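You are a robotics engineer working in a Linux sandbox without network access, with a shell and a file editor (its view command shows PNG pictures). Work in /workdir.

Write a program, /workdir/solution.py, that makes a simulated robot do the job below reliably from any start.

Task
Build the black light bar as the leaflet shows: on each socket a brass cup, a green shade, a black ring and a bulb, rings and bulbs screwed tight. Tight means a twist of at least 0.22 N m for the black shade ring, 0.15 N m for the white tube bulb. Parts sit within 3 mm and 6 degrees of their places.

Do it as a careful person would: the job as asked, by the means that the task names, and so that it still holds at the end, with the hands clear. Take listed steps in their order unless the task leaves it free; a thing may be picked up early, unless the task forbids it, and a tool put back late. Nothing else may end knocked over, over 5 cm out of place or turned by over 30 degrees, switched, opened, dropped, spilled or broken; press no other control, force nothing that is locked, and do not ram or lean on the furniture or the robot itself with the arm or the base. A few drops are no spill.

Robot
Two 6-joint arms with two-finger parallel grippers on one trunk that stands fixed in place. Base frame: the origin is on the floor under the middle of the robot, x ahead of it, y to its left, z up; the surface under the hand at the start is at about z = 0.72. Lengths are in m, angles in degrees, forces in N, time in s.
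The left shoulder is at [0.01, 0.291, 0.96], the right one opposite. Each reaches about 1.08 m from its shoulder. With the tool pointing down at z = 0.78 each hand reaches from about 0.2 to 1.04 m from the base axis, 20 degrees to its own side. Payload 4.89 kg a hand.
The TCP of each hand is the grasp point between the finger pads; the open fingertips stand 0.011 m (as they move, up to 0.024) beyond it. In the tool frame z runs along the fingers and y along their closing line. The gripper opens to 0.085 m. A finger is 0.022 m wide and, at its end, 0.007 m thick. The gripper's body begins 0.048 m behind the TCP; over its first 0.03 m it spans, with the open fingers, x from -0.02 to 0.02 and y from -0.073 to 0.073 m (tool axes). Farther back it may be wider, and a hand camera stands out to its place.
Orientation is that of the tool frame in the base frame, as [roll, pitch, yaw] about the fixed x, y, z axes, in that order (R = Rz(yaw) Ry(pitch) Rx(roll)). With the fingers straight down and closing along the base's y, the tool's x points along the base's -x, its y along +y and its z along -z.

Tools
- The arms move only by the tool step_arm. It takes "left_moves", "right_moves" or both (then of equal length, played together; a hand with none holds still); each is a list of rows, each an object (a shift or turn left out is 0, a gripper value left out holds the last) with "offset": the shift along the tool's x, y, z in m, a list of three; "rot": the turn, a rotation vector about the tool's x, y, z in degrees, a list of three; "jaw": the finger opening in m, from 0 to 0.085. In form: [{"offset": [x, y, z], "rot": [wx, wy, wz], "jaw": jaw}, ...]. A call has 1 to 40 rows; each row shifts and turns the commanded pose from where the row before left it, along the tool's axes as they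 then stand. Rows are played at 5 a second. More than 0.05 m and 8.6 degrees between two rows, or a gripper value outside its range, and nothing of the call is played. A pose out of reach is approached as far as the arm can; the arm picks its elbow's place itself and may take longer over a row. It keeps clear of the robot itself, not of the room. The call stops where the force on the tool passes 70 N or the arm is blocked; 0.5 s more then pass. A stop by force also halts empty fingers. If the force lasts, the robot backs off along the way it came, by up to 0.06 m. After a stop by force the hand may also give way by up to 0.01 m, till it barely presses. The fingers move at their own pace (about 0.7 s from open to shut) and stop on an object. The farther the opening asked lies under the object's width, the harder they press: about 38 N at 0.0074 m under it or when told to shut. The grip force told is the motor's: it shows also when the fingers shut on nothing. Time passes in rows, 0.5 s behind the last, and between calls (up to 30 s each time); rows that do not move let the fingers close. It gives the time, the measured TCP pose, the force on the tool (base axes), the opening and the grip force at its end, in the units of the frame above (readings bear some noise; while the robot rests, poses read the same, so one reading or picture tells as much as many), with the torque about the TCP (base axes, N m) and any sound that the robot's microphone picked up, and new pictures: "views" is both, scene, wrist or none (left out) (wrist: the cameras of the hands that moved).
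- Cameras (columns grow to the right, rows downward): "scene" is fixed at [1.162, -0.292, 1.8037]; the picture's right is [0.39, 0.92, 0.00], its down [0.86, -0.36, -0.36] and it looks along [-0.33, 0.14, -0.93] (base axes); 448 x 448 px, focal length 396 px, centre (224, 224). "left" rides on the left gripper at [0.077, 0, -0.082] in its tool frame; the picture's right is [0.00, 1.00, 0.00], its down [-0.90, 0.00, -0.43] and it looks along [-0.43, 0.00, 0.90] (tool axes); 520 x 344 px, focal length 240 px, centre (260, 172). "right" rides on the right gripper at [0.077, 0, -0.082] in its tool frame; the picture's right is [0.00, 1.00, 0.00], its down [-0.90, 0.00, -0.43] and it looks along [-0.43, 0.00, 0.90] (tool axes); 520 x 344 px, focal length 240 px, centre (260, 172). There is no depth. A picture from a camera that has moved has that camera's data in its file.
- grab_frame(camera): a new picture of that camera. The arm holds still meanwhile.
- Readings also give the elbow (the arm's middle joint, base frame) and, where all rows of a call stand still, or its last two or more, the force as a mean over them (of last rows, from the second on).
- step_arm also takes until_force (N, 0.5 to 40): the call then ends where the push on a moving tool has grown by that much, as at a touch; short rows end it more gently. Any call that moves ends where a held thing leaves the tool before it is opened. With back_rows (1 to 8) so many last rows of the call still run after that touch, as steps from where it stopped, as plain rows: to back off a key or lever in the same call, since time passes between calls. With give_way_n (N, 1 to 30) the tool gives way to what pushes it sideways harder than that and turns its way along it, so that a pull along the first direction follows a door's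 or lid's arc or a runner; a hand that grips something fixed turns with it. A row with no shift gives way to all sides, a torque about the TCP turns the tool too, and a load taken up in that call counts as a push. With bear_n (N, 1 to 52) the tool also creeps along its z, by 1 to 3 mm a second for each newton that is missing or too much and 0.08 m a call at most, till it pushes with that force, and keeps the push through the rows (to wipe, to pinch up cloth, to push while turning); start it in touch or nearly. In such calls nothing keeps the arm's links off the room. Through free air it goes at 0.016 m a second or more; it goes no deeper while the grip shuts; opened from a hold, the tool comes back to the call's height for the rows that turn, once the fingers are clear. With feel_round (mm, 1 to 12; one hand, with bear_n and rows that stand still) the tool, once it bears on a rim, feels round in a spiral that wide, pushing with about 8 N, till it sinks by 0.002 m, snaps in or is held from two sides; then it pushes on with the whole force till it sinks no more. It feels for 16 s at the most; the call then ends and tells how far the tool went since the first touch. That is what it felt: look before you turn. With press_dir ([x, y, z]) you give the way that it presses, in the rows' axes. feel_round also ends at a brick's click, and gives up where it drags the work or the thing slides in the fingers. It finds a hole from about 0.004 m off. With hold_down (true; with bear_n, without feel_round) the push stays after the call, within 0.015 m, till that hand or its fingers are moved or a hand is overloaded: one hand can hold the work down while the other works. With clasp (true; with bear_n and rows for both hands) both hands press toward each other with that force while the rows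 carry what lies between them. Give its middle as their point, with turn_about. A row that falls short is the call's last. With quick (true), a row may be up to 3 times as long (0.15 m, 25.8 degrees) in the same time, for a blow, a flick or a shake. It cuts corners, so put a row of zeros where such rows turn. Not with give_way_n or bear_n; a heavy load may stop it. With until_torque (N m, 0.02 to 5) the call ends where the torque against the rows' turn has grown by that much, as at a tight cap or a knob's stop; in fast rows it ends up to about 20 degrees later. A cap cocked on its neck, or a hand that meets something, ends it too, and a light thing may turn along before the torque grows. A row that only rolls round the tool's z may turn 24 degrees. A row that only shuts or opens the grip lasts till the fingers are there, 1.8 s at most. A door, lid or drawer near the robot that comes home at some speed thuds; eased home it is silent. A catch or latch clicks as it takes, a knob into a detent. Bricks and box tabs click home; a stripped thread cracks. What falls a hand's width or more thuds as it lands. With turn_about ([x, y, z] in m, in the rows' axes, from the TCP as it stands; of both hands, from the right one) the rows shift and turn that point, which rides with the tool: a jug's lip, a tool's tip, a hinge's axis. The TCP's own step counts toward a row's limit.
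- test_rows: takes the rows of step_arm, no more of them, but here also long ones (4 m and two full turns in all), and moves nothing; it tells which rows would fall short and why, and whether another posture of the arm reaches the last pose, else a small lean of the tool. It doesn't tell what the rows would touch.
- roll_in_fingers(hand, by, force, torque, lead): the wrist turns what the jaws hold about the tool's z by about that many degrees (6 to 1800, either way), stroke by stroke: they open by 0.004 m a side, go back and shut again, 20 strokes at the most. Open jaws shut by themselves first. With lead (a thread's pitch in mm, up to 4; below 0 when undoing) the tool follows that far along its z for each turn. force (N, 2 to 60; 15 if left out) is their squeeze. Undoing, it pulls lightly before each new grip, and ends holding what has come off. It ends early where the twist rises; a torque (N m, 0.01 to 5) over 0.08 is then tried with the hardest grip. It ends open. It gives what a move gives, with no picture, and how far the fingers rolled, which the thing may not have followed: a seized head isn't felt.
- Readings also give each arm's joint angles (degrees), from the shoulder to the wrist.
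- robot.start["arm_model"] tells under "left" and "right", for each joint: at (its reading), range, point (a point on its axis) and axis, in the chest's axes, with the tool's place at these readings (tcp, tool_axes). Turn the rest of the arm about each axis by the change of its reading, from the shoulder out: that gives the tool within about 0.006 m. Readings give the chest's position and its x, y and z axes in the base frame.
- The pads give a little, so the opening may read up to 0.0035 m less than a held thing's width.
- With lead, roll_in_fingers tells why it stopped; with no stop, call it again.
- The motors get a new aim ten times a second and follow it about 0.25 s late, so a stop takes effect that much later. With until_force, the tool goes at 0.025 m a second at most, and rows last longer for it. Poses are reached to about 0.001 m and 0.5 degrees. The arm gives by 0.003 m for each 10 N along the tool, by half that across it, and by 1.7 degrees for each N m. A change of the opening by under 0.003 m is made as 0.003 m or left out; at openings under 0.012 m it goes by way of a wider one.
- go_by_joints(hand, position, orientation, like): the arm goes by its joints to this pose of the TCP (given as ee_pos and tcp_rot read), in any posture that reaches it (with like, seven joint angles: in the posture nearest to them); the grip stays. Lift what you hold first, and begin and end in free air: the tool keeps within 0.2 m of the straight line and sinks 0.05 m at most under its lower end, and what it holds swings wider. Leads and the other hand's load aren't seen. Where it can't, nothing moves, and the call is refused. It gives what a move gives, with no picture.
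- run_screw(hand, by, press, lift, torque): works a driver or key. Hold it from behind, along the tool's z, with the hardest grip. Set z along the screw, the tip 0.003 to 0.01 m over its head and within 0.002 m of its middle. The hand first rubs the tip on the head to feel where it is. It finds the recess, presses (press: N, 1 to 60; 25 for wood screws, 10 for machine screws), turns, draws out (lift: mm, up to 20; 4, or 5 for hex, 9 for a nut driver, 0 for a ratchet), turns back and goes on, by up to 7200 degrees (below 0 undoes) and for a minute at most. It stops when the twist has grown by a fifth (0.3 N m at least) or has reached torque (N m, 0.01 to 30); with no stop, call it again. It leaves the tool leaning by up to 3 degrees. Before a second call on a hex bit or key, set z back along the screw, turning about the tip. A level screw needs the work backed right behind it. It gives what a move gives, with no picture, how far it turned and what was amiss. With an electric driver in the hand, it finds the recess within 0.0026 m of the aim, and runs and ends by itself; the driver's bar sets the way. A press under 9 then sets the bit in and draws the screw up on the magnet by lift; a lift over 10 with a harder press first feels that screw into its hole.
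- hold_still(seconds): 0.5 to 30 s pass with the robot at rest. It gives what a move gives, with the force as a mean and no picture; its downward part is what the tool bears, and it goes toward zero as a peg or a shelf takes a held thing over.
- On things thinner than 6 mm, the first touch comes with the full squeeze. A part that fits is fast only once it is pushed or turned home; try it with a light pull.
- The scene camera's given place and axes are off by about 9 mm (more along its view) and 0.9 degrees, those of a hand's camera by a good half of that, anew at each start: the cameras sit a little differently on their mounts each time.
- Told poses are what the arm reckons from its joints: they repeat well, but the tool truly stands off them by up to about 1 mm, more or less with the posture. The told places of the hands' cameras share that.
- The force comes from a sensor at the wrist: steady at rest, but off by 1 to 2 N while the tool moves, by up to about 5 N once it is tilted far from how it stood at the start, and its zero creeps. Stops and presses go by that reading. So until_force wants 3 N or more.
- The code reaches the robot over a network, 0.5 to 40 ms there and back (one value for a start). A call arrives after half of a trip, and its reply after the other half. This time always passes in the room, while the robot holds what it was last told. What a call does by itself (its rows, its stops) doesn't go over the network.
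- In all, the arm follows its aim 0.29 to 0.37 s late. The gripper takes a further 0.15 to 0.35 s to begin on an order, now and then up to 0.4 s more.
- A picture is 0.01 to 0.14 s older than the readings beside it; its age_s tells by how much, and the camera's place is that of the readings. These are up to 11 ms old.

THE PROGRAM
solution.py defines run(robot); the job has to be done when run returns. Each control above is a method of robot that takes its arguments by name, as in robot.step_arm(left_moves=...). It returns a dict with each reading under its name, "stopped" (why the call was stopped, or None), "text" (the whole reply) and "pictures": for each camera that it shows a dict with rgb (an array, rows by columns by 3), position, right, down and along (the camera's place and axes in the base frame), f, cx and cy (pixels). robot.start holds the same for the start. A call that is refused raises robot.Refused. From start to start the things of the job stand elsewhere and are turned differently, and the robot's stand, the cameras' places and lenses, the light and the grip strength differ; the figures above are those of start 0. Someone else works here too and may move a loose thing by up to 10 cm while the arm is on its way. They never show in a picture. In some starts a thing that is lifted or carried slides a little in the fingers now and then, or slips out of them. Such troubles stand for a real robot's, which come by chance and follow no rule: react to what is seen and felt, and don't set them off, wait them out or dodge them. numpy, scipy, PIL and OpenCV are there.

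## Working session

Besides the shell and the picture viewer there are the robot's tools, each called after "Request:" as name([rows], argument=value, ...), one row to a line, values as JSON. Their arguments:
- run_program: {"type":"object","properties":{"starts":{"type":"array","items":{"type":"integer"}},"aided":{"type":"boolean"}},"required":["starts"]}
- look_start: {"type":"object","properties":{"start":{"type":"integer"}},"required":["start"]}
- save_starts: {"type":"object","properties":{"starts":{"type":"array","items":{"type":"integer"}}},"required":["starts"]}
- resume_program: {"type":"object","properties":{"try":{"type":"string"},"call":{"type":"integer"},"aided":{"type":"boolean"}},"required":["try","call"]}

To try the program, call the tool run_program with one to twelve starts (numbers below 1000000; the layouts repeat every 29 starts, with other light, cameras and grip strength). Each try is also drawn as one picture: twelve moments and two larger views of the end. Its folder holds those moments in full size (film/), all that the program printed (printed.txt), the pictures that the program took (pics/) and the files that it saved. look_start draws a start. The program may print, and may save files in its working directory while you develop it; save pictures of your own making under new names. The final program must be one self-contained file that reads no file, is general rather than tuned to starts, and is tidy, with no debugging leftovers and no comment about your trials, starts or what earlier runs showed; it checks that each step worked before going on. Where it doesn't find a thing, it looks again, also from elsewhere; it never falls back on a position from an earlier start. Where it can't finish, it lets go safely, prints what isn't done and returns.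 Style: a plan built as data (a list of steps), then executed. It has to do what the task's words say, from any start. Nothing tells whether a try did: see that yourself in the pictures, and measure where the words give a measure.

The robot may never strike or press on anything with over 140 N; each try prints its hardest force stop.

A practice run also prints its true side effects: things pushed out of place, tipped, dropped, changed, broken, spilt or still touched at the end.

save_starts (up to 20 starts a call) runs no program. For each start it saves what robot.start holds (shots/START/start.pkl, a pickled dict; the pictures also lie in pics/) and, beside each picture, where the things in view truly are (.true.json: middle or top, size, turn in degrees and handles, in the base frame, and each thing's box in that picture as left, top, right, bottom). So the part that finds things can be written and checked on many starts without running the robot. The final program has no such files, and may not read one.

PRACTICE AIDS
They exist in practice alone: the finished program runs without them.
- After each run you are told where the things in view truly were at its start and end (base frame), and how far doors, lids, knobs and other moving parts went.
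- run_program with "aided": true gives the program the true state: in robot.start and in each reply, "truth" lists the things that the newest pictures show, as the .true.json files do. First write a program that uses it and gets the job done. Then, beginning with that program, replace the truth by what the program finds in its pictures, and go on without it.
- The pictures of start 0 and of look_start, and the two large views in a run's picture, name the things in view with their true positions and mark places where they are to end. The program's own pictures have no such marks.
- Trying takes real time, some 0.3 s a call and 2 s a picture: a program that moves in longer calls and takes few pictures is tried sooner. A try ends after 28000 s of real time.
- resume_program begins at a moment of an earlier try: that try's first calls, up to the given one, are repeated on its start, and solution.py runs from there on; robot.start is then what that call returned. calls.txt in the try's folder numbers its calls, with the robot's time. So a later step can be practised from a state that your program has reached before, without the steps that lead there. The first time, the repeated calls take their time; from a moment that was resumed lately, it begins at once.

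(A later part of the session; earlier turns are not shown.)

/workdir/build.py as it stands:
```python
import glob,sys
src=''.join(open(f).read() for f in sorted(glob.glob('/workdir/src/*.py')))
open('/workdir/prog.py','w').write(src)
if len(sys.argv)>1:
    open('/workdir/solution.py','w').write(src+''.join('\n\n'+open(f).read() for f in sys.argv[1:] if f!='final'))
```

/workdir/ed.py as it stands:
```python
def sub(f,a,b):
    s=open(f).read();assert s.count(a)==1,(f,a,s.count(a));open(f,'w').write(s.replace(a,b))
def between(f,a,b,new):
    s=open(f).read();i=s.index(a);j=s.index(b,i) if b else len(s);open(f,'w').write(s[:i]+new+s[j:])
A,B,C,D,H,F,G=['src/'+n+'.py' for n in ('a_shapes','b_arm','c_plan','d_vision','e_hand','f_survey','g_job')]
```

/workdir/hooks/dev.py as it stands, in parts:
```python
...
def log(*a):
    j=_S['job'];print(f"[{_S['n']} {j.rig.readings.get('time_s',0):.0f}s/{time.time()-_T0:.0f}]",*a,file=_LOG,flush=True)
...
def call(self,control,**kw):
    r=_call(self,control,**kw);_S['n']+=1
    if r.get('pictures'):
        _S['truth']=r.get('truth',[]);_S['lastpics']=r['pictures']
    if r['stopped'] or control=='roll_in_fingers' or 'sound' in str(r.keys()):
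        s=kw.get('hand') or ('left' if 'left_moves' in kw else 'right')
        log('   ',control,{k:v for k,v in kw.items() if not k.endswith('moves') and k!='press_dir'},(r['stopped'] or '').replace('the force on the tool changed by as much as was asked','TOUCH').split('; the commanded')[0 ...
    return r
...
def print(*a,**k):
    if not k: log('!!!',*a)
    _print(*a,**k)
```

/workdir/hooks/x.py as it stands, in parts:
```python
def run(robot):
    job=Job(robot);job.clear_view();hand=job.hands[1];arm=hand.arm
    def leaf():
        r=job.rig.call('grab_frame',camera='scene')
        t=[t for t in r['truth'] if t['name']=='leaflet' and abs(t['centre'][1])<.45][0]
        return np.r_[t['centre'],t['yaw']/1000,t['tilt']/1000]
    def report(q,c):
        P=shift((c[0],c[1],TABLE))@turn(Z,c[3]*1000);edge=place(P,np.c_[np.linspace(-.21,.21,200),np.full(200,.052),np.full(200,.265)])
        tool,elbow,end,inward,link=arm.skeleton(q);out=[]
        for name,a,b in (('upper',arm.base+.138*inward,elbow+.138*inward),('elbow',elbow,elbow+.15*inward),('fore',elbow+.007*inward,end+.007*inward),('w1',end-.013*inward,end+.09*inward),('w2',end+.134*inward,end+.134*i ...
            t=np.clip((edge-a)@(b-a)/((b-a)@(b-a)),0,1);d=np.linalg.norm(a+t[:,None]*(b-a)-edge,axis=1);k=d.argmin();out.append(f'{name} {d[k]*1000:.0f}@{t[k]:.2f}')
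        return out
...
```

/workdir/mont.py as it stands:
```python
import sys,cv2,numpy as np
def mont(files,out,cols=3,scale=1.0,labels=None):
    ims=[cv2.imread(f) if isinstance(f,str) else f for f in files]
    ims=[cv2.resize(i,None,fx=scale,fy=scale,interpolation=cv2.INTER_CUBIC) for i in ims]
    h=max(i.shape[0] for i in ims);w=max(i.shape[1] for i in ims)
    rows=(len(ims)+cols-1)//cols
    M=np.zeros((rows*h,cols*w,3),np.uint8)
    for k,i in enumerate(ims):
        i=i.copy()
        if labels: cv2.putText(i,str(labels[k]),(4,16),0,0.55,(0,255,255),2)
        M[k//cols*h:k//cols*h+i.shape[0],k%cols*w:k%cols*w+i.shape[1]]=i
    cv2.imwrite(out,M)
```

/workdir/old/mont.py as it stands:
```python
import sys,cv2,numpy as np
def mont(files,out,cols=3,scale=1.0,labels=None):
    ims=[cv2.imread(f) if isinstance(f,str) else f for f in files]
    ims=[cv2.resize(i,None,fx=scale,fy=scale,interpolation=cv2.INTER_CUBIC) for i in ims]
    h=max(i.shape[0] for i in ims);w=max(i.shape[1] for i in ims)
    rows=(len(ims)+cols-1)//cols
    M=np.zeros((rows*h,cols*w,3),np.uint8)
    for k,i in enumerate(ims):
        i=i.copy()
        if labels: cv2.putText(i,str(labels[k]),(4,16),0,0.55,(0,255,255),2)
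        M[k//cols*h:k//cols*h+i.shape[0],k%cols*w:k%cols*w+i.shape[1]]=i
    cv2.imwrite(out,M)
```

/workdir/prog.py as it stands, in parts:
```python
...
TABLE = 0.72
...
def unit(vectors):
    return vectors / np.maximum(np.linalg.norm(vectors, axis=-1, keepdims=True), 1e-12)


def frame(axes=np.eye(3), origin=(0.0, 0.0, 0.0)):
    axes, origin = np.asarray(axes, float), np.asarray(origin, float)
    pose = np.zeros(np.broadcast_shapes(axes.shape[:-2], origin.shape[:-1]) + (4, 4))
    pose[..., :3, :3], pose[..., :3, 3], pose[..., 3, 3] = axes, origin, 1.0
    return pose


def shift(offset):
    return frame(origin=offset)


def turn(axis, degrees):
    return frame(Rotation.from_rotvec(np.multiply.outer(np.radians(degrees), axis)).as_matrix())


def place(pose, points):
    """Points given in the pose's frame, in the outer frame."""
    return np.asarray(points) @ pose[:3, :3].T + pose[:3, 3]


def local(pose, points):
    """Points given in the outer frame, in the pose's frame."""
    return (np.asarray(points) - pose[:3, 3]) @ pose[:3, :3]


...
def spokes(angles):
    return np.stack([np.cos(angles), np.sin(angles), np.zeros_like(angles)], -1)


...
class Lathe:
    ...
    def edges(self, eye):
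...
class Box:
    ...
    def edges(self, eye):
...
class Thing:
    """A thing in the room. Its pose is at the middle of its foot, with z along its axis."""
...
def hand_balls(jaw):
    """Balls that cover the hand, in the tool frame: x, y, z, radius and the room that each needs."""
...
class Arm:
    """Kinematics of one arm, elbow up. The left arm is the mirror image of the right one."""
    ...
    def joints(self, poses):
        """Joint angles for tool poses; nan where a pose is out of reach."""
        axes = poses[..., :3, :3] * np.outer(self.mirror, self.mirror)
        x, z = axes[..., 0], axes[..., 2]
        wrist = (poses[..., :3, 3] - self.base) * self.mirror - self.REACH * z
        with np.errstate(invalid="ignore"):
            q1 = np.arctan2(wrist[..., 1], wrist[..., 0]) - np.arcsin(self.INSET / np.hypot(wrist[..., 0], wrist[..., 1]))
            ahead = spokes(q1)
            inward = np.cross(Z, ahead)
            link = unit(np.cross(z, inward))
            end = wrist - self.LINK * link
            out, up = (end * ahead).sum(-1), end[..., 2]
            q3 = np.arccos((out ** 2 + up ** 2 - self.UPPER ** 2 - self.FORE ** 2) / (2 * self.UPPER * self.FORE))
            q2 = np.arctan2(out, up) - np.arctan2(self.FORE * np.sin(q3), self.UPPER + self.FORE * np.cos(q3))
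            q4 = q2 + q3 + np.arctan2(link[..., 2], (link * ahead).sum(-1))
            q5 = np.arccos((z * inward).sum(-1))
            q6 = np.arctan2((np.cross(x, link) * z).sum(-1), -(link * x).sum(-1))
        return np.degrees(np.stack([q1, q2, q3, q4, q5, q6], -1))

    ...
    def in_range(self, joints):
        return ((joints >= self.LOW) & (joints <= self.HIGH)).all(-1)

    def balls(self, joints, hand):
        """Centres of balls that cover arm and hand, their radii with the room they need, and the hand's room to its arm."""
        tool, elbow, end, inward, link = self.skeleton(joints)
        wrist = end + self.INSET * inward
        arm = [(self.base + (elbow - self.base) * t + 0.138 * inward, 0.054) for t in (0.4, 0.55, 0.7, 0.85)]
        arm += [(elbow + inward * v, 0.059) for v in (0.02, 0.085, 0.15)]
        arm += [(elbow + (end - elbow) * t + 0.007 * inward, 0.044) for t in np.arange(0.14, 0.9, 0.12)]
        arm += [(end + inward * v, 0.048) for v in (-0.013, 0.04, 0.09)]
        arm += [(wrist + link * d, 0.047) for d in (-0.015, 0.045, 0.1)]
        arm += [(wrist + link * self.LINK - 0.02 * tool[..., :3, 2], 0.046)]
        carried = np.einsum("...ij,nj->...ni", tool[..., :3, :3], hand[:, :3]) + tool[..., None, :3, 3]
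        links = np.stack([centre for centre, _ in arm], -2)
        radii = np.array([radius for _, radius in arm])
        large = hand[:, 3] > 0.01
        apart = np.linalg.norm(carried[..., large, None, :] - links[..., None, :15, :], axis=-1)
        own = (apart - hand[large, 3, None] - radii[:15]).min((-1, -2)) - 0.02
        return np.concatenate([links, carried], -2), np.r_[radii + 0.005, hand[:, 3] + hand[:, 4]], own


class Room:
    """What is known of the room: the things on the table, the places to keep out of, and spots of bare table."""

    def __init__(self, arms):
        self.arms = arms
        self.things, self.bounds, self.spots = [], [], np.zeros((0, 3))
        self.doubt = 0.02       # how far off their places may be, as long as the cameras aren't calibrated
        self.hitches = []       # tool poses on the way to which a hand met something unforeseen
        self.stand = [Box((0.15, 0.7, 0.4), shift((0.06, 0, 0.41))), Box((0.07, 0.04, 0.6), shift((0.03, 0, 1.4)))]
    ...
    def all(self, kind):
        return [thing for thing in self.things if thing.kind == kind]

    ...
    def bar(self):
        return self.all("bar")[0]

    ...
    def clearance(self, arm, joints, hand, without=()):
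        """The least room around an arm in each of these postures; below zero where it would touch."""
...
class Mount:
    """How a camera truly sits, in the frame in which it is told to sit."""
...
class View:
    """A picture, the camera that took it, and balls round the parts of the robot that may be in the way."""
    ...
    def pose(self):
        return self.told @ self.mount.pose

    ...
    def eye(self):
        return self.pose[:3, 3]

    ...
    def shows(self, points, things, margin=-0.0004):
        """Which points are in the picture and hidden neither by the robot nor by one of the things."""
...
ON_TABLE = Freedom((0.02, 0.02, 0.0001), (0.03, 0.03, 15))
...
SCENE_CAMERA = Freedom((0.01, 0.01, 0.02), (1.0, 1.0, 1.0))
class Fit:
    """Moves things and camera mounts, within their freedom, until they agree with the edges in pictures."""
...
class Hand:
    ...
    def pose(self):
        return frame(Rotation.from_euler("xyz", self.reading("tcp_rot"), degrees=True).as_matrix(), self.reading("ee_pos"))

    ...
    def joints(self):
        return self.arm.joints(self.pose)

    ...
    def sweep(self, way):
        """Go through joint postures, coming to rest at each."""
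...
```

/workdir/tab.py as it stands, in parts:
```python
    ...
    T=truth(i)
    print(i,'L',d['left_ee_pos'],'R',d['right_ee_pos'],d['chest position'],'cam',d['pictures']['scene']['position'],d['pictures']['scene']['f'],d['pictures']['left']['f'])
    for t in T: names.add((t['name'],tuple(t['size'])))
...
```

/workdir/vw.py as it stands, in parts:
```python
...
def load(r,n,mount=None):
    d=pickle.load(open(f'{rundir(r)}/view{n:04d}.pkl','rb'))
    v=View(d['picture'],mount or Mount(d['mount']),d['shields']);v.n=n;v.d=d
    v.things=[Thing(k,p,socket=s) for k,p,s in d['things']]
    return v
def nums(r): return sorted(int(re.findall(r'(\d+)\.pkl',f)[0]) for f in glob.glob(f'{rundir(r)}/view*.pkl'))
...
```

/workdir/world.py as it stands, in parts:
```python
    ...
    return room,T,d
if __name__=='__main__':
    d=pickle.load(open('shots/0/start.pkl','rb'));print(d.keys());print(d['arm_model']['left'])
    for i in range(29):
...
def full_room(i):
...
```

Request:
run_program(starts=[7], aided=true)

```text
start 7: the program crashed; ended at 22 s after 7 calls; force stops 0; side effects: none; picture: runs/030_start7/film.png
truly, at the start (base frame, m): brass socket cup middle [0.566, -0.514, 0.733], turned -9.0 degrees; green enamel shade middle [0.698, -0.387, 0.742], turned 90.0 degrees; brass socket cup middle [0.839, -0.377, 0.733], turned -82.0 degrees; green enamel shade middle [0.751, -0.165, 0.742], turned 79.0 degrees; brass socket cup middle [1.025, -0.54, 0.733], turned -156.0 degrees; green enamel shade middle [0.73, 0.03, 0.742], turned -9.0 degrees; black shade ring middle [0.929, -0.519, 0.728], turned 76.0 degrees; white tube bulb middle [1.003, -0.029, 0.742], turned 150.0 degrees; black shade ring middle [0.68, -0.533, 0.728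], turned 67.0 degrees; white tube bulb middle [0.83, 0.19, 0.775], turned 90.0 degrees; black shade ring middle [0.926, -0.42, 0.728], turned 13.0 degrees; white tube bulb middle [0.902, 0.318, 0.742], turned 177.0 degrees; leaflet middle [0.518, -0.094, 0.853], turned 91.0 degrees; bulb block middle [0.83, 0.19, 0.732], turned 90.0 degrees; walnut cup peg middle [0.716, 0.46, 0.759], turned 90.0 degrees
truly, at the end (base frame, m): brass socket cup middle [0.566, -0.514, 0.733], turned -9.0 degrees; green enamel shade middle [0.698, -0.387, 0.742], turned 90.0 degrees; brass socket cup middle [0.839, -0.377, 0.733], turned -82.0 degrees; green enamel shade middle [0.751, -0.165, 0.742], turned 79.0 degrees; green enamel shade middle [0.73, 0.03, 0.742], turned -9.0 degrees; black shade ring middle [0.929, -0.519, 0.728], turned 76.0 degrees; white tube bulb middle [1.003, -0.029, 0.742], turned 150.0 degrees; white tube bulb middle [0.83, 0.19, 0.775], turned 90.0 degrees; black shade ring middle [0.926, -0.42, 0.728], turned 13.0 degrees; white tube bulb middle [0.902, 0.318, 0.742], turned 177.0 degrees
Traceback (most recent call last):
  File "solution.py", line 2059, in run
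    hand.sweep([hand.joints,up,f(0)]);c0=leaf()
                                         ~~~~^^
  File "solution.py", line 2046, in leaf
    t=[t for t in r['truth'] if t['name']=='leaflet' and abs(t['centre'][1])<.45][0]
      ~~~~~~~~~~~~~~~~~~~~~~~~~~~~~~~~~~~~~~~~~~~~~~~~~~~~~~~~~~~~~~~~~~~~~~~~~~~^^^
IndexError: list index out of range
```

```bash
cd /workdir && python3 - <<'E'
from ed import sub
sub('hooks/x.py',"""        r=job.rig.call('grab_frame',camera='scene')
        t=[t for t in r['truth'] if t['name']=='leaflet' and abs(t['centre'][1])<.45][0]
        return np.r_[t['centre'],t['yaw']/1000,t['tilt']/1000]
""","""        for cam in ('left','scene'):
            r=job.rig.call('grab_frame',camera=cam)
            for t in r['truth']:
                if t['name']=='leaflet' and abs(t['centre'][1])<.45:
                    _S['leaf']=np.r_[t['centre'],t['yaw']/1000,t['tilt']/1000];return _S['leaf']
        log('unseen');return _S['leaf']
    leaf()
    job.hands[0].sweep([Arm.PARKED,Arm.PARKED+(0,0,0,0,0,-60)])
""")
E
python3 build.py hooks/dev.py hooks/x.py
```

```text
(no output)
```

Request:
run_program(starts=[7], aided=true)

```text
start 7: the program crashed; ended at 11 s after 6 calls; force stops 0; side effects: none; picture: runs/031_start7/film.png
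truly, at the start (base frame, m): brass socket cup middle [0.566, -0.514, 0.733], turned -9.0 degrees; green enamel shade middle [0.698, -0.387, 0.742], turned 90.0 degrees; brass socket cup middle [0.839, -0.377, 0.733], turned -82.0 degrees; green enamel shade middle [0.751, -0.165, 0.742], turned 79.0 degrees; brass socket cup middle [1.025, -0.54, 0.733], turned -156.0 degrees; green enamel shade middle [0.73, 0.03, 0.742], turned -9.0 degrees; black shade ring middle [0.929, -0.519, 0.728], turned 76.0 degrees; white tube bulb middle [1.003, -0.029, 0.742], turned 150.0 degrees; black shade ring middle [0.68, -0.533, 0.728], turned 67.0 degrees; white tube bulb middle [0.83, 0.19, 0.775], turned 90.0 degrees; black shade ring middle [0.926, -0.42, 0.728], turned 13.0 degrees; white tube bulb middle [0.902, 0.318, 0.742], turned 177.0 degrees; leaflet middle [0.518, -0.094, 0.853], turned 91.0 degrees; bulb block middle [0.83, 0.19, 0.732], turned 90.0 degrees; walnut cup peg middle [0.716, 0.46, 0.759], turned 90.0 degrees
truly, at the end (base frame, m): brass socket cup middle [0.566, -0.514, 0.733], turned -9.0 degrees; green enamel shade middle [0.698, -0.387, 0.742], turned 90.0 degrees; brass socket cup middle [0.839, -0.377, 0.733], turned -82.0 degrees; green enamel shade middle [0.751, -0.165, 0.742], turned 79.0 degrees; brass socket cup middle [1.025, -0.54, 0.733], turned -156.0 degrees; green enamel shade middle [0.73, 0.03, 0.742], turned -9.0 degrees; black shade ring middle [0.929, -0.519, 0.728], turned 76.0 degrees; white tube bulb middle [1.003, -0.029, 0.742], turned 150.0 degrees; black shade ring middle [0.68, -0.533, 0.728], turned 67.0 degrees; white tube bulb middle [0.83, 0.19, 0.775], turned 90.0 degrees; black shade ring middle [0.926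, -0.42, 0.728], turned 13.0 degrees; white tube bulb middle [0.902, 0.318, 0.742], turned 177.0 degrees
Traceback (most recent call last):
  File "solution.py", line 2051, in run
    leaf()
    ~~~~^^
  File "solution.py", line 2050, in leaf
    log('unseen');return _S['leaf']
                         ~~^^^^^^^^
KeyError: 'leaf'
```

```bash
cd /workdir && grep -c unseen runs/031_start7/log.txt; grep -v unseen runs/031_start7/log.txt | cut -c1-420
```

```text
1
```

```bash
cd /workdir && python3 - <<'E'
from ed import sub
sub('hooks/x.py',"""    leaf()
    job.hands[0].sweep([Arm.PARKED,Arm.PARKED+(0,0,0,0,0,-60)])
""","""    _S['leaf']=np.array([.518,-.094,.853,.091,0])
    job.hands[0].sweep([Arm.PARKED,Arm.PARKED+(0,0,0,0,0,-60)])
""")
sub('hooks/x.py',"('left','scene')","('scene','left')")
E
python3 build.py hooks/dev.py hooks/x.py; python3 -c "
from vw import *
print([(n,[t['centre'] for t in load('28_65',n).d['truth'] if t['name']=='leaflet']) for n in nums('28_65')[:5]])"
```

```text
[(5, []), (7, []), (10, []), (14, [[0.518, -0.094, 0.853]]), (16, [[0.518, -0.094, 0.853]])]
```

```bash
cd /workdir && python3 - <<'E'
from ed import between
between('hooks/x.py',"    def leaf():","    def report","""    L=Thing('leaflet',shift((.518,-.094,TABLE))@turn(Z,91))
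    def leaf(first=False):
        picture=job.rig.call('grab_frame',camera='scene')['pictures']['scene']
        balls=[h.arm.balls(h.joints,h.balls())[:2] for h in job.hands];c,r=[np.concatenate(col) for col in zip(*balls)]
        v=View(picture,job.eyes.mount,[c,r+.02])
        if first: Fit({job.eyes.mount:SCENE_CAMERA}).run([(v,L)],[],.02)
        Fit({L:ON_TABLE}).run([(v,L)],[],.005)
        return np.r_[L.middle,np.degrees(np.arctan2(*L.pose[1::-1,0]))/1000,0]
    log(leaf(True))
""")
from ed import sub
sub('hooks/x.py',">.0011",">.002")
E
python3 build.py hooks/dev.py hooks/x.py
```

```text
(no output)
```

Request:
run_program(starts=[65], aided=true)

```text
start 65: the program ran to its end; ended at 202 s after 266 calls; force stops 0; side effects: none; picture: runs/032_start65/film.png
truly, at the start (base frame, m): brass socket cup middle [0.566, -0.514, 0.733], turned -9.0 degrees; green enamel shade middle [0.698, -0.387, 0.742], turned 90.0 degrees; brass socket cup middle [0.839, -0.377, 0.733], turned -82.0 degrees; green enamel shade middle [0.751, -0.165, 0.742], turned 79.0 degrees; brass socket cup middle [1.025, -0.54, 0.733], turned -156.0 degrees; green enamel shade middle [0.73, 0.03, 0.742], turned -9.0 degrees; black shade ring middle [0.929, -0.519, 0.728], turned 76.0 degrees; white tube bulb middle [1.003, -0.029, 0.742], turned 150.0 degrees; black shade ring middle [0.68, -0.533, 0.728], turned 67.0 degrees; white tube bulb middle [0.83, 0.19, 0.775], turned 90.0 degrees; black shade ring middle [0.926, -0.42, 0.728], turned 13.0 degrees; white tube bulb middle [0.902, 0.318, 0.742], turned 177.0 degrees; leaflet middle [0.518, -0.094, 0.853], turned 91.0 degrees; bulb block middle [0.83, 0.19, 0.732], turned 90.0 degrees
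truly, at the end (base frame, m): brass socket cup middle [0.566, -0.514, 0.733], turned -9.0 degrees; green enamel shade middle [0.698, -0.387, 0.742], turned 90.0 degrees; brass socket cup middle [0.839, -0.377, 0.733], turned -82.0 degrees; green enamel shade middle [0.751, -0.165, 0.742], turned 79.0 degrees; brass socket cup middle [1.025, -0.54, 0.733], turned -156.0 degrees; green enamel shade middle [0.73, 0.03, 0.742], turned -9.0 degrees; black shade ring middle [0.929, -0.519, 0.728], turned 76.0 degrees; white tube bulb middle [1.003, -0.029, 0.742], turned 150.0 degrees; black shade ring middle [0.68, -0.533, 0.728], turned 67.0 degrees; white tube bulb middle [0.83, 0.19, 0.775], turned 90.0 degrees; black shade ring middle [0.926, -0.42, 0.728], turned 13.0 degrees; white tube bulb middle [0.902, 0.318, 0.742], turned 177.0 degrees
```

```bash
cd /workdir && cut -c1-420 runs/032_start65/log.txt
```

```text
[5 12s/4] [ 0.518  -0.094   0.853   0.0911  0.    ]
[50 44s/27] upper 21 ['the right upper arm leant on something, up to 22 N'] None [ 0.1475 -0.1469 -0.0993  0.0101  0.    ] [ -0.0321  75.0616  15.4875 160.549   89.788   -0.1136] ['upper 82@0.95', 'elbow 85@0.77', 'fore 137@0.00', 'w1 402@1.00', 'w2 401@0.00']
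[99 80s/48] upper end 22 ['the right upper arm leant on something, up to 8 N'] None [-0.231  -0.0029 -0.1167  0.0035  0.    ] [ 12.0297  76.7003  11.7458 158.4462  90.1098   0.1128] ['upper 80@1.00', 'elbow 74@0.18', 'fore 76@0.03', 'w1 371@1.00', 'w2 362@0.00']
[140 111s/68] fore near 18 ['the right forearm leant on something, up to 6 N'] None [ 0.1734 -0.0838 -0.0047 -0.0911  0.    ] [ 32.0246  77.3743  22.0389 169.6136  90.1409  -0.0933] ['upper 145@1.00', 'elbow 89@0.00', 'fore 55@0.21', 'w1 229@1.00', 'w2 207@0.00']
[217 161s/103] fore mid 36 ['the right forearm leant on something, up to 10 N'] None [-0.0641 -0.115  -0.0267 -0.0457  0.    ] [ 43.9444  77.8786  21.884  170.1624  89.6766  -0.1864] ['upper 212@1.00', 'elbow 126@0.00', 'fore 37@0.43', 'w1 142@1.00', 'w2 144@0.00']
[264 197s/126] wrist 21 ['the right forearm leant on something, up to 8 N'] None [-0.049   0.1472 -0.0344  0.0134  0.    ] [ 25.1093  27.3814 109.992  217.7733  90.4077   0.0182] ['upper 414@0.54', 'elbow 425@0.00', 'fore 64@1.00', 'w1 64@0.32', 'w2 79@0.00']
```

Request:
save_starts(starts=[100,101,102,103,104,105,106,107,108,109,110,111,112,113,114,115,116,117,118,119])

```text
shots/100: start.pkl, pics/000_scene.true.json, pics/000_right.true.json, pics/000_left.true.json
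shots/101: start.pkl, pics/000_scene.true.json, pics/000_right.true.json, pics/000_left.true.json
shots/102: start.pkl, pics/000_scene.true.json, pics/000_right.true.json, pics/000_left.true.json
shots/103: start.pkl, pics/000_scene.true.json, pics/000_right.true.json, pics/000_left.true.json
shots/104: start.pkl, pics/000_scene.true.json, pics/000_right.true.json, pics/000_left.true.json
shots/105: start.pkl, pics/000_scene.true.json, pics/000_right.true.json, pics/000_left.true.json
shots/106: start.pkl, pics/000_scene.true.json, pics/000_right.true.json, pics/000_left.true.json
shots/107: start.pkl, pics/000_scene.true.json, pics/000_right.true.json, pics/000_left.true.json
shots/108: start.pkl, pics/000_scene.true.json, pics/000_right.true.json, pics/000_left.true.json
shots/109: start.pkl, pics/000_scene.true.json, pics/000_right.true.json, pics/000_left.true.json
shots/110: start.pkl, pics/000_scene.true.json, pics/000_right.true.json, pics/000_left.true.json
shots/111: start.pkl, pics/000_scene.true.json, pics/000_right.true.json, pics/000_left.true.json
shots/112: start.pkl, pics/000_scene.true.json, pics/000_right.true.json, pics/000_left.true.json
shots/113: start.pkl, pics/000_scene.true.json, pics/000_right.true.json, pics/000_left.true.json
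shots/114: start.pkl, pics/000_scene.true.json, pics/000_right.true.json, pics/000_left.true.json
shots/115: start.pkl, pics/000_scene.true.json, pics/000_right.true.json, pics/000_left.true.json
shots/116: start.pkl, pics/000_scene.true.json, pics/000_right.true.json, pics/000_left.true.json
shots/117: start.pkl, pics/000_scene.true.json, pics/000_right.true.json, pics/000_left.true.json
shots/118: start.pkl, pics/000_scene.true.json, pics/000_right.true.json, pics/000_left.true.json
shots/119: start.pkl, pics/000_scene.true.json, pics/000_right.true.json, pics/000_left.true.json
```

Request:
save_starts(starts=[120,121,122,123,124,125,126,127,128,129,130,131,132,133,134,135,136,137,138,139])

```text
shots/120: start.pkl, pics/000_scene.true.json, pics/000_right.true.json, pics/000_left.true.json
shots/121: start.pkl, pics/000_scene.true.json, pics/000_right.true.json, pics/000_left.true.json
shots/122: start.pkl, pics/000_scene.true.json, pics/000_right.true.json, pics/000_left.true.json
shots/123: start.pkl, pics/000_scene.true.json, pics/000_right.true.json, pics/000_left.true.json
shots/124: start.pkl, pics/000_scene.true.json, pics/000_right.true.json, pics/000_left.true.json
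shots/125: start.pkl, pics/000_scene.true.json, pics/000_right.true.json, pics/000_left.true.json
shots/126: start.pkl, pics/000_scene.true.json, pics/000_right.true.json, pics/000_left.true.json
shots/127: start.pkl, pics/000_scene.true.json, pics/000_right.true.json, pics/000_left.true.json
shots/128: start.pkl, pics/000_scene.true.json, pics/000_right.true.json, pics/000_left.true.json
shots/129: start.pkl, pics/000_scene.true.json, pics/000_right.true.json, pics/000_left.true.json
shots/130: start.pkl, pics/000_scene.true.json, pics/000_right.true.json, pics/000_left.true.json
shots/131: start.pkl, pics/000_scene.true.json, pics/000_right.true.json, pics/000_left.true.json
shots/132: start.pkl, pics/000_scene.true.json, pics/000_right.true.json, pics/000_left.true.json
shots/133: start.pkl, pics/000_scene.true.json, pics/000_right.true.json, pics/000_left.true.json
shots/134: start.pkl, pics/000_scene.true.json, pics/000_right.true.json, pics/000_left.true.json
shots/135: start.pkl, pics/000_scene.true.json, pics/000_right.true.json, pics/000_left.true.json
shots/136: start.pkl, pics/000_scene.true.json, pics/000_right.true.json, pics/000_left.true.json
shots/137: start.pkl, pics/000_scene.true.json, pics/000_right.true.json, pics/000_left.true.json
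shots/138: start.pkl, pics/000_scene.true.json, pics/000_right.true.json, pics/000_left.true.json
shots/139: start.pkl, pics/000_scene.true.json, pics/000_right.true.json, pics/000_left.true.json
```

Request:
save_starts(starts=[140,141,143,151,156,157,164,172,180,185,186,193,201,209,214,215,222,230,238,243])

```text
shots/140: start.pkl, pics/000_scene.true.json, pics/000_right.true.json, pics/000_left.true.json
shots/141: start.pkl, pics/000_scene.true.json, pics/000_right.true.json, pics/000_left.true.json
shots/143: start.pkl, pics/000_scene.true.json, pics/000_right.true.json, pics/000_left.true.json
shots/151: start.pkl, pics/000_scene.true.json, pics/000_right.true.json, pics/000_left.true.json
shots/156: start.pkl, pics/000_scene.true.json, pics/000_right.true.json, pics/000_left.true.json
shots/157: start.pkl, pics/000_scene.true.json, pics/000_right.true.json, pics/000_left.true.json
shots/164: start.pkl, pics/000_scene.true.json, pics/000_right.true.json, pics/000_left.true.json
shots/172: start.pkl, pics/000_scene.true.json, pics/000_right.true.json, pics/000_left.true.json
shots/180: start.pkl, pics/000_scene.true.json, pics/000_right.true.json, pics/000_left.true.json
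shots/185: start.pkl, pics/000_scene.true.json, pics/000_right.true.json, pics/000_left.true.json
shots/186: start.pkl, pics/000_scene.true.json, pics/000_right.true.json, pics/000_left.true.json
shots/193: start.pkl, pics/000_scene.true.json, pics/000_right.true.json, pics/000_left.true.json
shots/201: start.pkl, pics/000_scene.true.json, pics/000_right.true.json, pics/000_left.true.json
shots/209: start.pkl, pics/000_scene.true.json, pics/000_right.true.json, pics/000_left.true.json
shots/214: start.pkl, pics/000_scene.true.json, pics/000_right.true.json, pics/000_left.true.json
shots/215: start.pkl, pics/000_scene.true.json, pics/000_right.true.json, pics/000_left.true.json
shots/222: start.pkl, pics/000_scene.true.json, pics/000_right.true.json, pics/000_left.true.json
shots/230: start.pkl, pics/000_scene.true.json, pics/000_right.true.json, pics/000_left.true.json
shots/238: start.pkl, pics/000_scene.true.json, pics/000_right.true.json, pics/000_left.true.json
shots/243: start.pkl, pics/000_scene.true.json, pics/000_right.true.json, pics/000_left.true.json
```

```bash
cd /workdir && python3 - <<'E'
import pickle,glob,numpy as np
np.set_printoptions(precision=2,suppress=True,linewidth=200)
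from mont import mont
ims=[];labs=[];n=0
for i in sorted(int(f.split('/')[1]) for f in glob.glob('shots/*/start.pkl')):
    d=pickle.load(open(f'shots/{i}/start.pkl','rb'))
    p=d['pictures']['scene'];n+=1
    if p['along'][2]>-.8 or p['position'][2]>2:
        print(i,i%29,np.array(p['position']),np.array(p['along']),round(p['f']))
        ims.append(np.asarray(p['rgb'],np.uint8)[...,::-1].copy());labs.append(i)
print(n)
import cv2
mont([cv2.resize(i,(300,300),interpolation=cv2.INTER_AREA) for i in ims],'v/a.png',5,labels=labs)
E
```

```text
15 15 [1.29 0.48 1.47] [-0.5  -0.57 -0.65] 412
16 16 [1.14 0.62 1.48] [-0.36 -0.67 -0.65] 397
21 21 [1.15 0.04 2.09] [-0.34 -0.11 -0.93] 559
64 6 [ 0.16 -0.69  1.22] [ 0.39  0.81 -0.45] 517
65 7 [1.36 0.47 1.52] [-0.44 -0.59 -0.68] 414
102 15 [ 1.27 -0.3   2.1 ] [-0.35  0.17 -0.92] 495
106 19 [ 0.25 -0.69  1.41] [ 0.32  0.71 -0.63] 421
113 26 [1.29 0.29 1.52] [-0.51 -0.46 -0.73] 423
116 0 [1.42 0.65 1.82] [-0.41 -0.53 -0.74] 578
118 2 [ 1.17 -0.37  2.13] [-0.23  0.18 -0.96] 478
122 6 [ 0.34 -0.67  1.4 ] [ 0.18  0.74 -0.65] 518
125 9 [1.13 0.44 1.6 ] [-0.31 -0.54 -0.78] 407
127 11 [ 0.27 -0.74  1.25] [ 0.33  0.83 -0.44] 436
131 15 [ 1.28 -0.25  2.1 ] [-0.37  0.13 -0.92] 490
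134 18 [ 1.16 -0.72  1.6 ] [-0.4   0.47 -0.79] 412
140 24 [ 1.11 -0.26  2.15] [-0.2   0.14 -0.97] 517
141 25 [1.28 0.31 1.67] [-0.42 -0.48 -0.77] 426
151 6 [0.11 0.08 2.13] [ 0.29  0.04 -0.95] 504
156 11 [ 0.11 -0.71  1.16] [ 0.48  0.8  -0.36] 391
164 19 [-0.06 -1.03  1.24] [ 0.51  0.8  -0.31] 596
193 19 [0.12 0.16 2.15] [ 0.31 -0.05 -0.95] 506
209 6 [ 0.35 -0.65  1.42] [ 0.17  0.72 -0.68] 513
214 11 [ 0.06 -0.27  1.66] [ 0.46  0.46 -0.76] 397
222 19 [-0.12 -0.96  1.34] [ 0.55  0.73 -0.4 ] 615
230 27 [0.18 0.38 2.11] [ 0.24 -0.22 -0.95] 503
94
```

View /workdir/v/a.png

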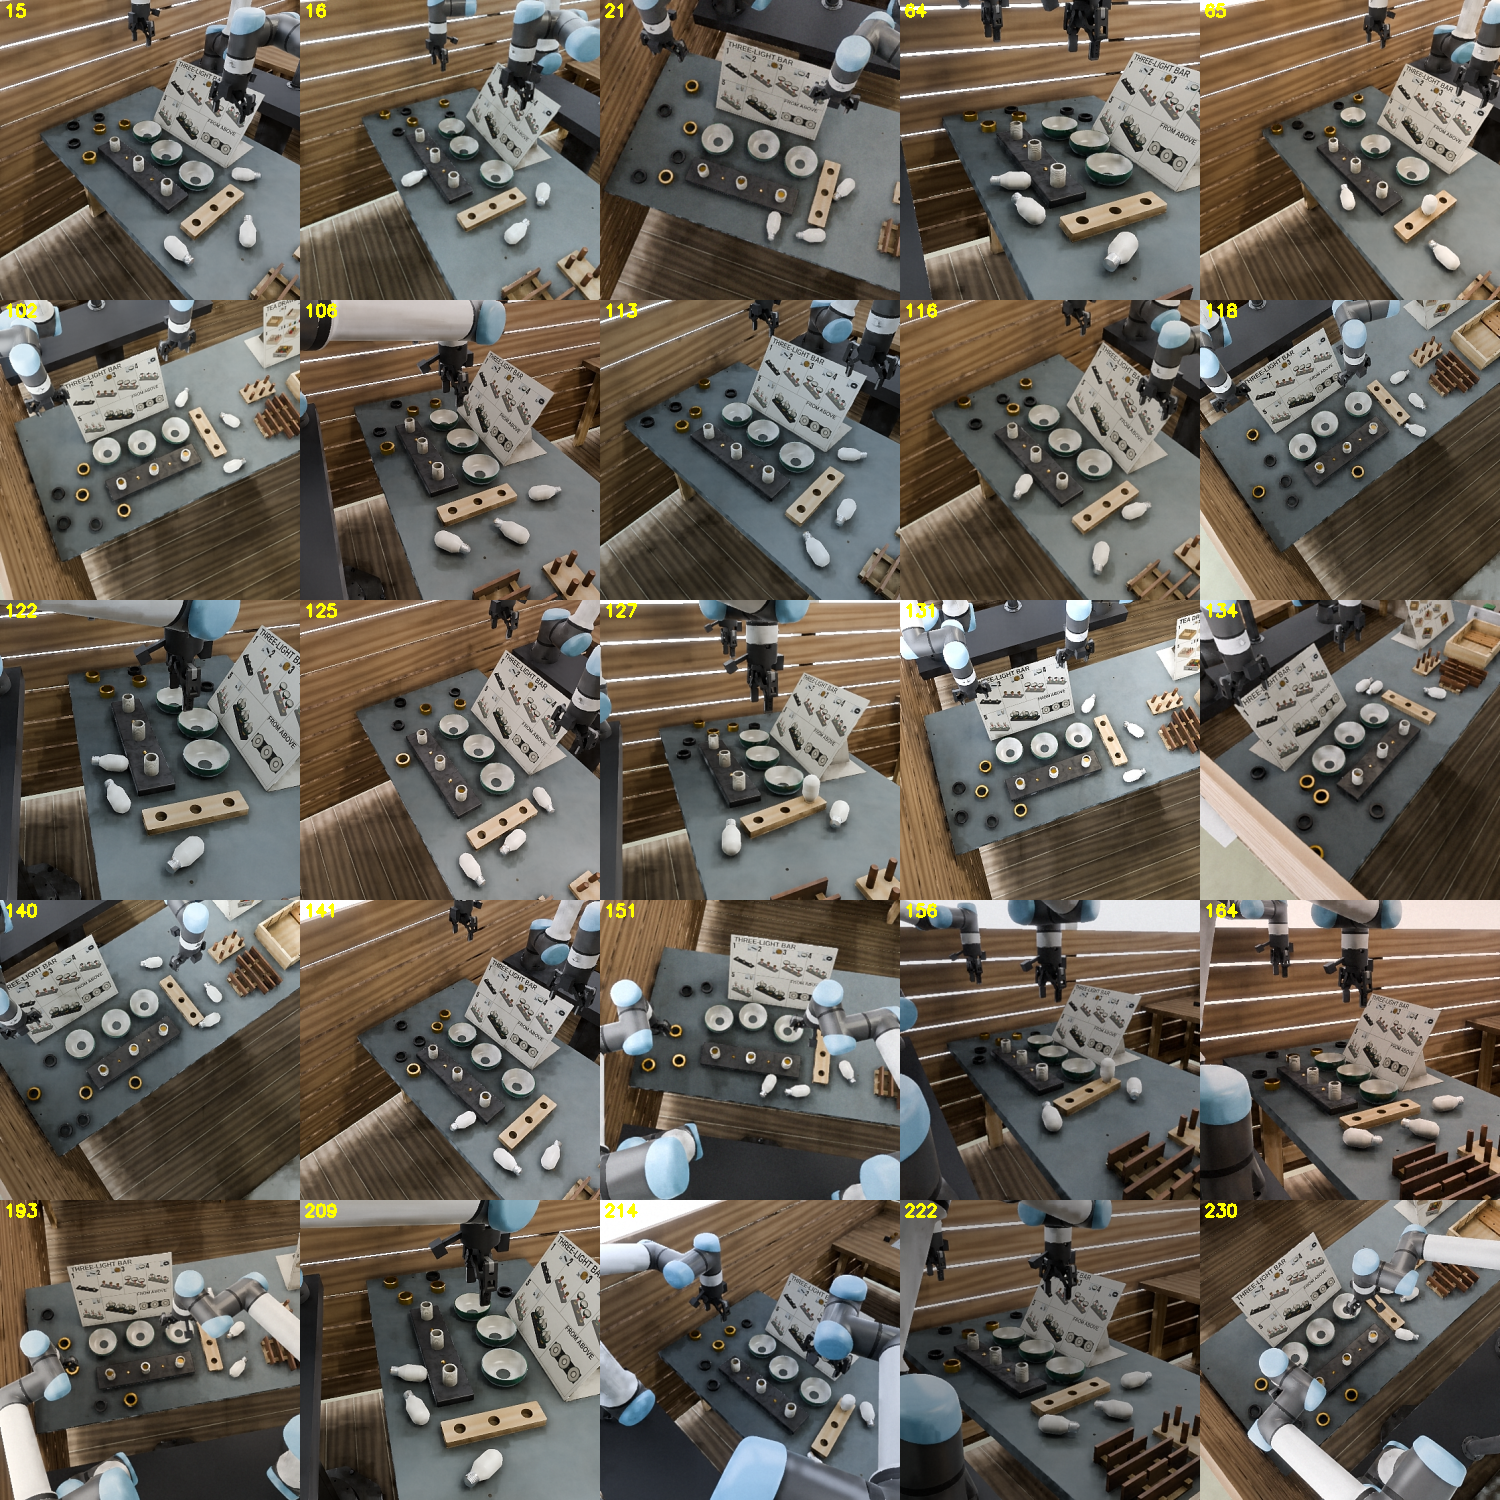

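```bash
cd /workdir && cp -r src src_v3 && python3 - <<'E'
from ed import *
sub(B,'''        """Joint angles for tool poses; nan where a pose is out of reach."""''','''        """Joint angles for tool poses; a pose that is out of reach gives angles out of range."""''')
between(B,'''        with np.errstate(invalid="ignore"):''','''        return np.degrees(np.stack([q1''','''        inset = np.minimum(self.INSET / np.hypot(wrist[..., 0], wrist[..., 1]), 1)
        q1 = np.arctan2(wrist[..., 1], wrist[..., 0]) - np.arcsin(inset)
        ahead = spokes(q1)
        inward = np.cross(Z, ahead)
        link = unit(np.cross(z, inward))
        end = wrist - self.LINK * link
        out, up = (end * ahead).sum(-1), end[..., 2]
        bend = (out ** 2 + up ** 2 - self.UPPER ** 2 - self.FORE ** 2) / (2 * self.UPPER * self.FORE)
        q3 = np.where(inset < 1, np.arccos(np.clip(bend, -1, 1)), np.pi)
        q2 = np.arctan2(out, up) - np.arctan2(self.FORE * np.sin(q3), self.UPPER + self.FORE * np.cos(q3))
        q4 = q2 + q3 + np.arctan2(link[..., 2], (link * ahead).sum(-1))
        q5 = np.arccos(np.clip((z * inward).sum(-1), -1, 1))
        q6 = np.arctan2((np.cross(x, link) * z).sum(-1), -(link * x).sum(-1))
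''')
between(B,'''        arm = [(self.base + (elbow''','''class Room''','''        upper = [(0.4, 0.054, 0), (0.55, 0.054, 0), (0.7, 0.054, 0), (0.85, 0.054, 0.016), (0.97, 0.059, 0.023)]
        fore = [(0.14, 0.044, 0.018), (0.26, 0.044, 0.008)] + [(t, 0.044, 0) for t in (0.38, 0.5, 0.62, 0.74, 0.86)]
        arm = [(self.base + (elbow - self.base) * t + 0.138 * inward, *size) for t, *size in upper]
        arm += [(elbow + inward * v, 0.059, 0.011) for v in (0.02, 0.085)]
        arm += [(elbow + (end - elbow) * t + 0.007 * inward, *size) for t, *size in fore]
        arm += [(end + inward * v, 0.048, bulge) for v, bulge in ((-0.013, 0.006), (0.025, 0.017), (0.09, 0.008))]
        arm += [(wrist + link * d, 0.047, 0.008) for d in (-0.015, 0.045, 0.1)]
        arm += [(wrist + link * self.LINK - 0.02 * tool[..., :3, 2], 0.046, 0.006)]
        carried = np.einsum("...ij,nj->...ni", tool[..., :3, :3], hand[:, :3]) + tool[..., None, :3, 3]
        links = np.stack([ball[0] for ball in arm], -2)
        radii, bulges = np.array([ball[1:] for ball in arm]).T      # the housings touch farther out than the tubes
        large = hand[:, 3] > 0.01
        apart = np.linalg.norm(carried[..., large, None, :] - links[..., None, :15, :], axis=-1)
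        own = (apart - hand[large, 3, None] - radii[:15]).min((-1, -2)) - 0.02
        return np.concatenate([links, carried], -2), np.r_[radii + bulges + 0.004, hand[:, 3] + hand[:, 4]], own


''')
E
python3 build.py && cat tplan.py && cat > look.py <<'E'
from world import *
import itertools
rooms=[full_room(i) for i in (0,2,6,11,25)]
d=pickle.load(open('shots/0/start.pkl','rb'));arms=rooms[0].arms
v0=View(d['pictures']['right'],Mount(np.eye(4)),None)
P=frame(Rotation.from_euler('xyz',d['right_tcp_rot'],degrees=True).as_matrix(),d['right_ee_pos']);cam=np.linalg.inv(P)@v0.told
def tool(arm,x,y,yaw,pitch,z=1.16):
    s=arm.mirror[1];return shift((x,y*s,z))@turn(Z,yaw*s)@turn(Y,180+pitch)
def view(room,arm,T):
    v=copy(v0);v.told=T@cam;b=hand_balls(.085);b=b[b[:,0]<.04];c,r,_=arm.balls(arm.joints(T),hand_balls(.085));o=room.idle[arm.side]
    v.shields=(np.r_[place(T,b[:,:3]),c[:15],o[0]],np.r_[b[:,3]+.0015,r[:15],o[1]]);return v
def score(L):
    res=[]
    for room in rooms:
        g=np.stack(np.meshgrid(np.arange(-.48,.7,.04),np.arange(-.18,.49,.04),[.01]),-1).reshape(-1,3);g=place(room.bar.pose,g)
        leaf=room.all('leaflet')[0];g=g[(np.abs(local(leaf.pose,g))[:,0]>.25)|(local(leaf.pose,g)[:,1]<-.12)]
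        row=[]
        for arm in arms:
            v=view(room,arm,tool(arm,*L));dist=np.linalg.norm(g-v.eye,axis=1)
            cov=v.shows(g,[leaf],.015)*np.clip(1.7-dist/.75,0,1)
            f=lambda t:len(v.edges(t,[leaf]).points)/len(t.edges(v.eye).points)
            row.append(np.r_[cov,f(room.bar)**4,f(leaf)**3])
        res.append(np.array(row))
    return res
if __name__=='__main__':
    C=[]
    for L in itertools.product((.42,.52,.62,.72),(-.4,-.27,-.14,0),(-135,-90,-45,0,45,90,135),(0,25)):
        q=arms[1].joints(tool(arms[1],*L))
        if arms[1].in_range(q) and q[2]>25 and abs(q[5])<150 and rooms[0].clearance(arms[1],q,hand_balls(.085))>.029 and rooms[2].clearance(arms[0],q,hand_balls(.085))>.029: C.append((L,score(L)))
    print(len(C));pickle.dump(C,open('look.pkl','wb'))
    def merit(S):
        m=[]
        for k in range(len(rooms)):
            t=sum(s[1][k].sum(0) for s in S);m.append((1-np.exp(-t[:-2]*1.2)).mean()+.15*(1-np.exp(-t[-2:]*.8)).sum())
        return np.mean(m)+np.min(m)
    for n in (2,3):
        S=C[:n]
        for it in range(4):
            for j in range(n): S[j]=max(C,key=lambda c:merit(S[:j]+[c]+S[j+1:]))
        print([s[0] for s in S],merit(S))
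        for k in range(len(rooms)):
            t=sum((s[1][k]>0).sum(0) for s in S);print(np.bincount(t[:-2]),np.concatenate([s[1][k][:,-2:] for s in S]).T.round(1))
E
OMP_NUM_THREADS=1 timeout 560 python3 look.py
```

```text
from world import *
import sys,time,random
for i in map(int,sys.argv[1:]):
    room=full_room(i);P=Planner(room);t0=time.time();out=[]
    def do(m):
        a=m.arm;h1=a.joints(table_tracks(m.pick[None])[0,-1]);room.route(a,a.PARKED,h1,hand_balls(m.grasp.opening))
        m.thing.pose=m.drop@np.linalg.inv(m.grasp.pose);m.thing.socket=m.socket
        out.append(f"{m.thing.kind[0]}{a.side[0].upper()}{m.cost:.1f}/{angle(m.pick[:3,2],-Z):.0f}"+('*' if m.socket is None else f'>{m.socket}'))
    def scr(t):
        a,tool=P.over_socket(t,room.arms);out[-1]+=f"[{a.side[0]}{angle(tool[:3,2],-Z):.0f}]";t.pose=room.seat(t.socket,PARTS[t.kind].home)
    try:
      for kind in ('cup','shade','ring'):
        for n in range(6 if kind=='shade' else 0):
            m=P.early_move()
            if not m: break
            out.append('EARLY');do(m)
        for n in range(9):
            if not room.loose(kind): break
            m=P.next_move(kind);do(m)
            if m.socket is not None:
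                m.thing.seated=True
                if kind=='ring': scr(m.thing)
    except Trouble as e: out.append('!!! '+str(e))
    print(i,f'{time.time()-t0:.0f}s',' '.join(out),flush=True)
    bulbs=room.all('bulb');p0=[b.pose for b in bulbs]
    for perm in permutations(range(3)):
        out=[];t0=time.time()
        for b,p in zip(bulbs,p0): b.pose,b.socket,b.seated,b.refused=p,None,False,set()
        try:
          for n in range(14):
            if not room.loose('bulb'): break
            m=P.next_move('bulb');do(m);t=m.thing
            while t.socket is not None:
                if perm[bulbs.index(t)]==t.socket: t.seated=True;scr(t);break
                t.refused.add(t.socket);g=P.best_socket(m.arm,t,m.grasp.pose,room.open_to(t))
                if not g: t.pose=room.seat(t.socket,.0525);out[-1]+='!';break
                t.socket=g[0];t.pose=room.seat(t.socket,.0625);out[-1]+=f'>{g[0]}'
          else: out.append('!!! loop')
        except Trouble as e: out.append('!!! '+str(e))
        print('   ',perm,f'{time.time()-t0:.0f}s',' '.join(out),flush=True)
184
[(0.72, -0.27, 135, 0), (0.72, -0.4, 90, 0)] 2.070398978415105
[ 24 103 221  63  21] [[1.  1.  1.  1. ]
 [0.3 0.4 0.2 0.3]]
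[ 19  77 222  83  31] [[1.  1.  1.  1. ]
 [0.2 0.4 0.1 0.3]]
[ 17 104 260  53   4] [[1.  1.  0.4 0.5]
 [0.5 0.3 0.3 0.2]]
[ 17 100 257  60   4] [[1.  1.  0.4 0.5]
 [0.3 0.3 0.5 0.2]]
[ 24  90 213  83  22] [[1.  1.  0.7 1. ]
 [0.1 0.8 0.1 0.5]]
[(0.62, -0.14, 45, 0), (0.72, -0.4, 135, 0), (0.52, -0.27, 45, 0)] 2.3158677200407274
[  1  60 132 129  63  31  16] [[1.  1.  1.  1.  1.  0.5]
 [0.8 0.5 0.  0.2 0.1 0.4]]
[  6  54 106 141  81  29  15] [[1.  1.  1.  1.  1.  1. ]
 [0.2 0.1 0.1 0.4 0.3 0.9]]
[  2  51 122 153  76  10  24] [[0.3 1.  1.  1.  1.  0.5]
 [0.6 0.5 0.3 0.2 0.1 0.2]]
[  2  55 113 151  79  14  24] [[0.3 1.  1.  1.  1.  0.5]
 [0.7 0.4 0.4 0.2 0.3 0.2]]
[  5  49  94 149  88  31  16] [[1.  1.  1.  1.  1.  1. ]
 [0.3 0.1 0.  0.4 0.1 0.7]]
```

```bash
cd /workdir && python3 - <<'E'
from ed import sub
sub('look.py',"(-135,-90,-45,0,45,90,135),(0,25))","(-135,-90,-45,0,45,90,135),(-20,0,25),(1.2,1.32))")
sub('look.py',"(.42,.52,.62,.72),(-.4,-.27,-.14,0)","(.4,.5,.6,.7),(-.4,-.25,-.1)")
sub('look.py',"(0,2,6,11,25)","(0,2,6,25)")
sub('look.py',"+.15*(1-np.exp(-t[-2:]*.8)).sum()","+.25*(1-np.exp(-t[-2:]*.6)).sum()")
sub('look.py',"for n in (2,3):","for n in (3,):")
E
OMP_NUM_THREADS=1 timeout 570 python3 look.py
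```

```text
376
[(0.5, -0.4, 45, -20, 1.2), (0.4, -0.1, 0, -20, 1.32), (0.6, -0.4, 90, 0, 1.32)] 2.791303814850571
[  0   0   6  71 190 145  20] [[1.  1.  1.  1.  0.2 0.3]
 [1.  1.  1.  1.  1.  1. ]]
[  0  33  19  24 134 168  54] [[1.  1.  1.  1.  1.  1. ]
 [1.  1.  0.7 1.  0.6 0.7]]
[  0   0  59  60 119 104  96] [[1.  1.  1.  1.  1.  1. ]
 [1.  1.  1.  0.9 0.5 0.5]]
[  4  17  17  39 142 172  41] [[1.  1.  1.  1.  1.  1. ]
 [1.  0.8 0.5 1.  0.6 1. ]]
```

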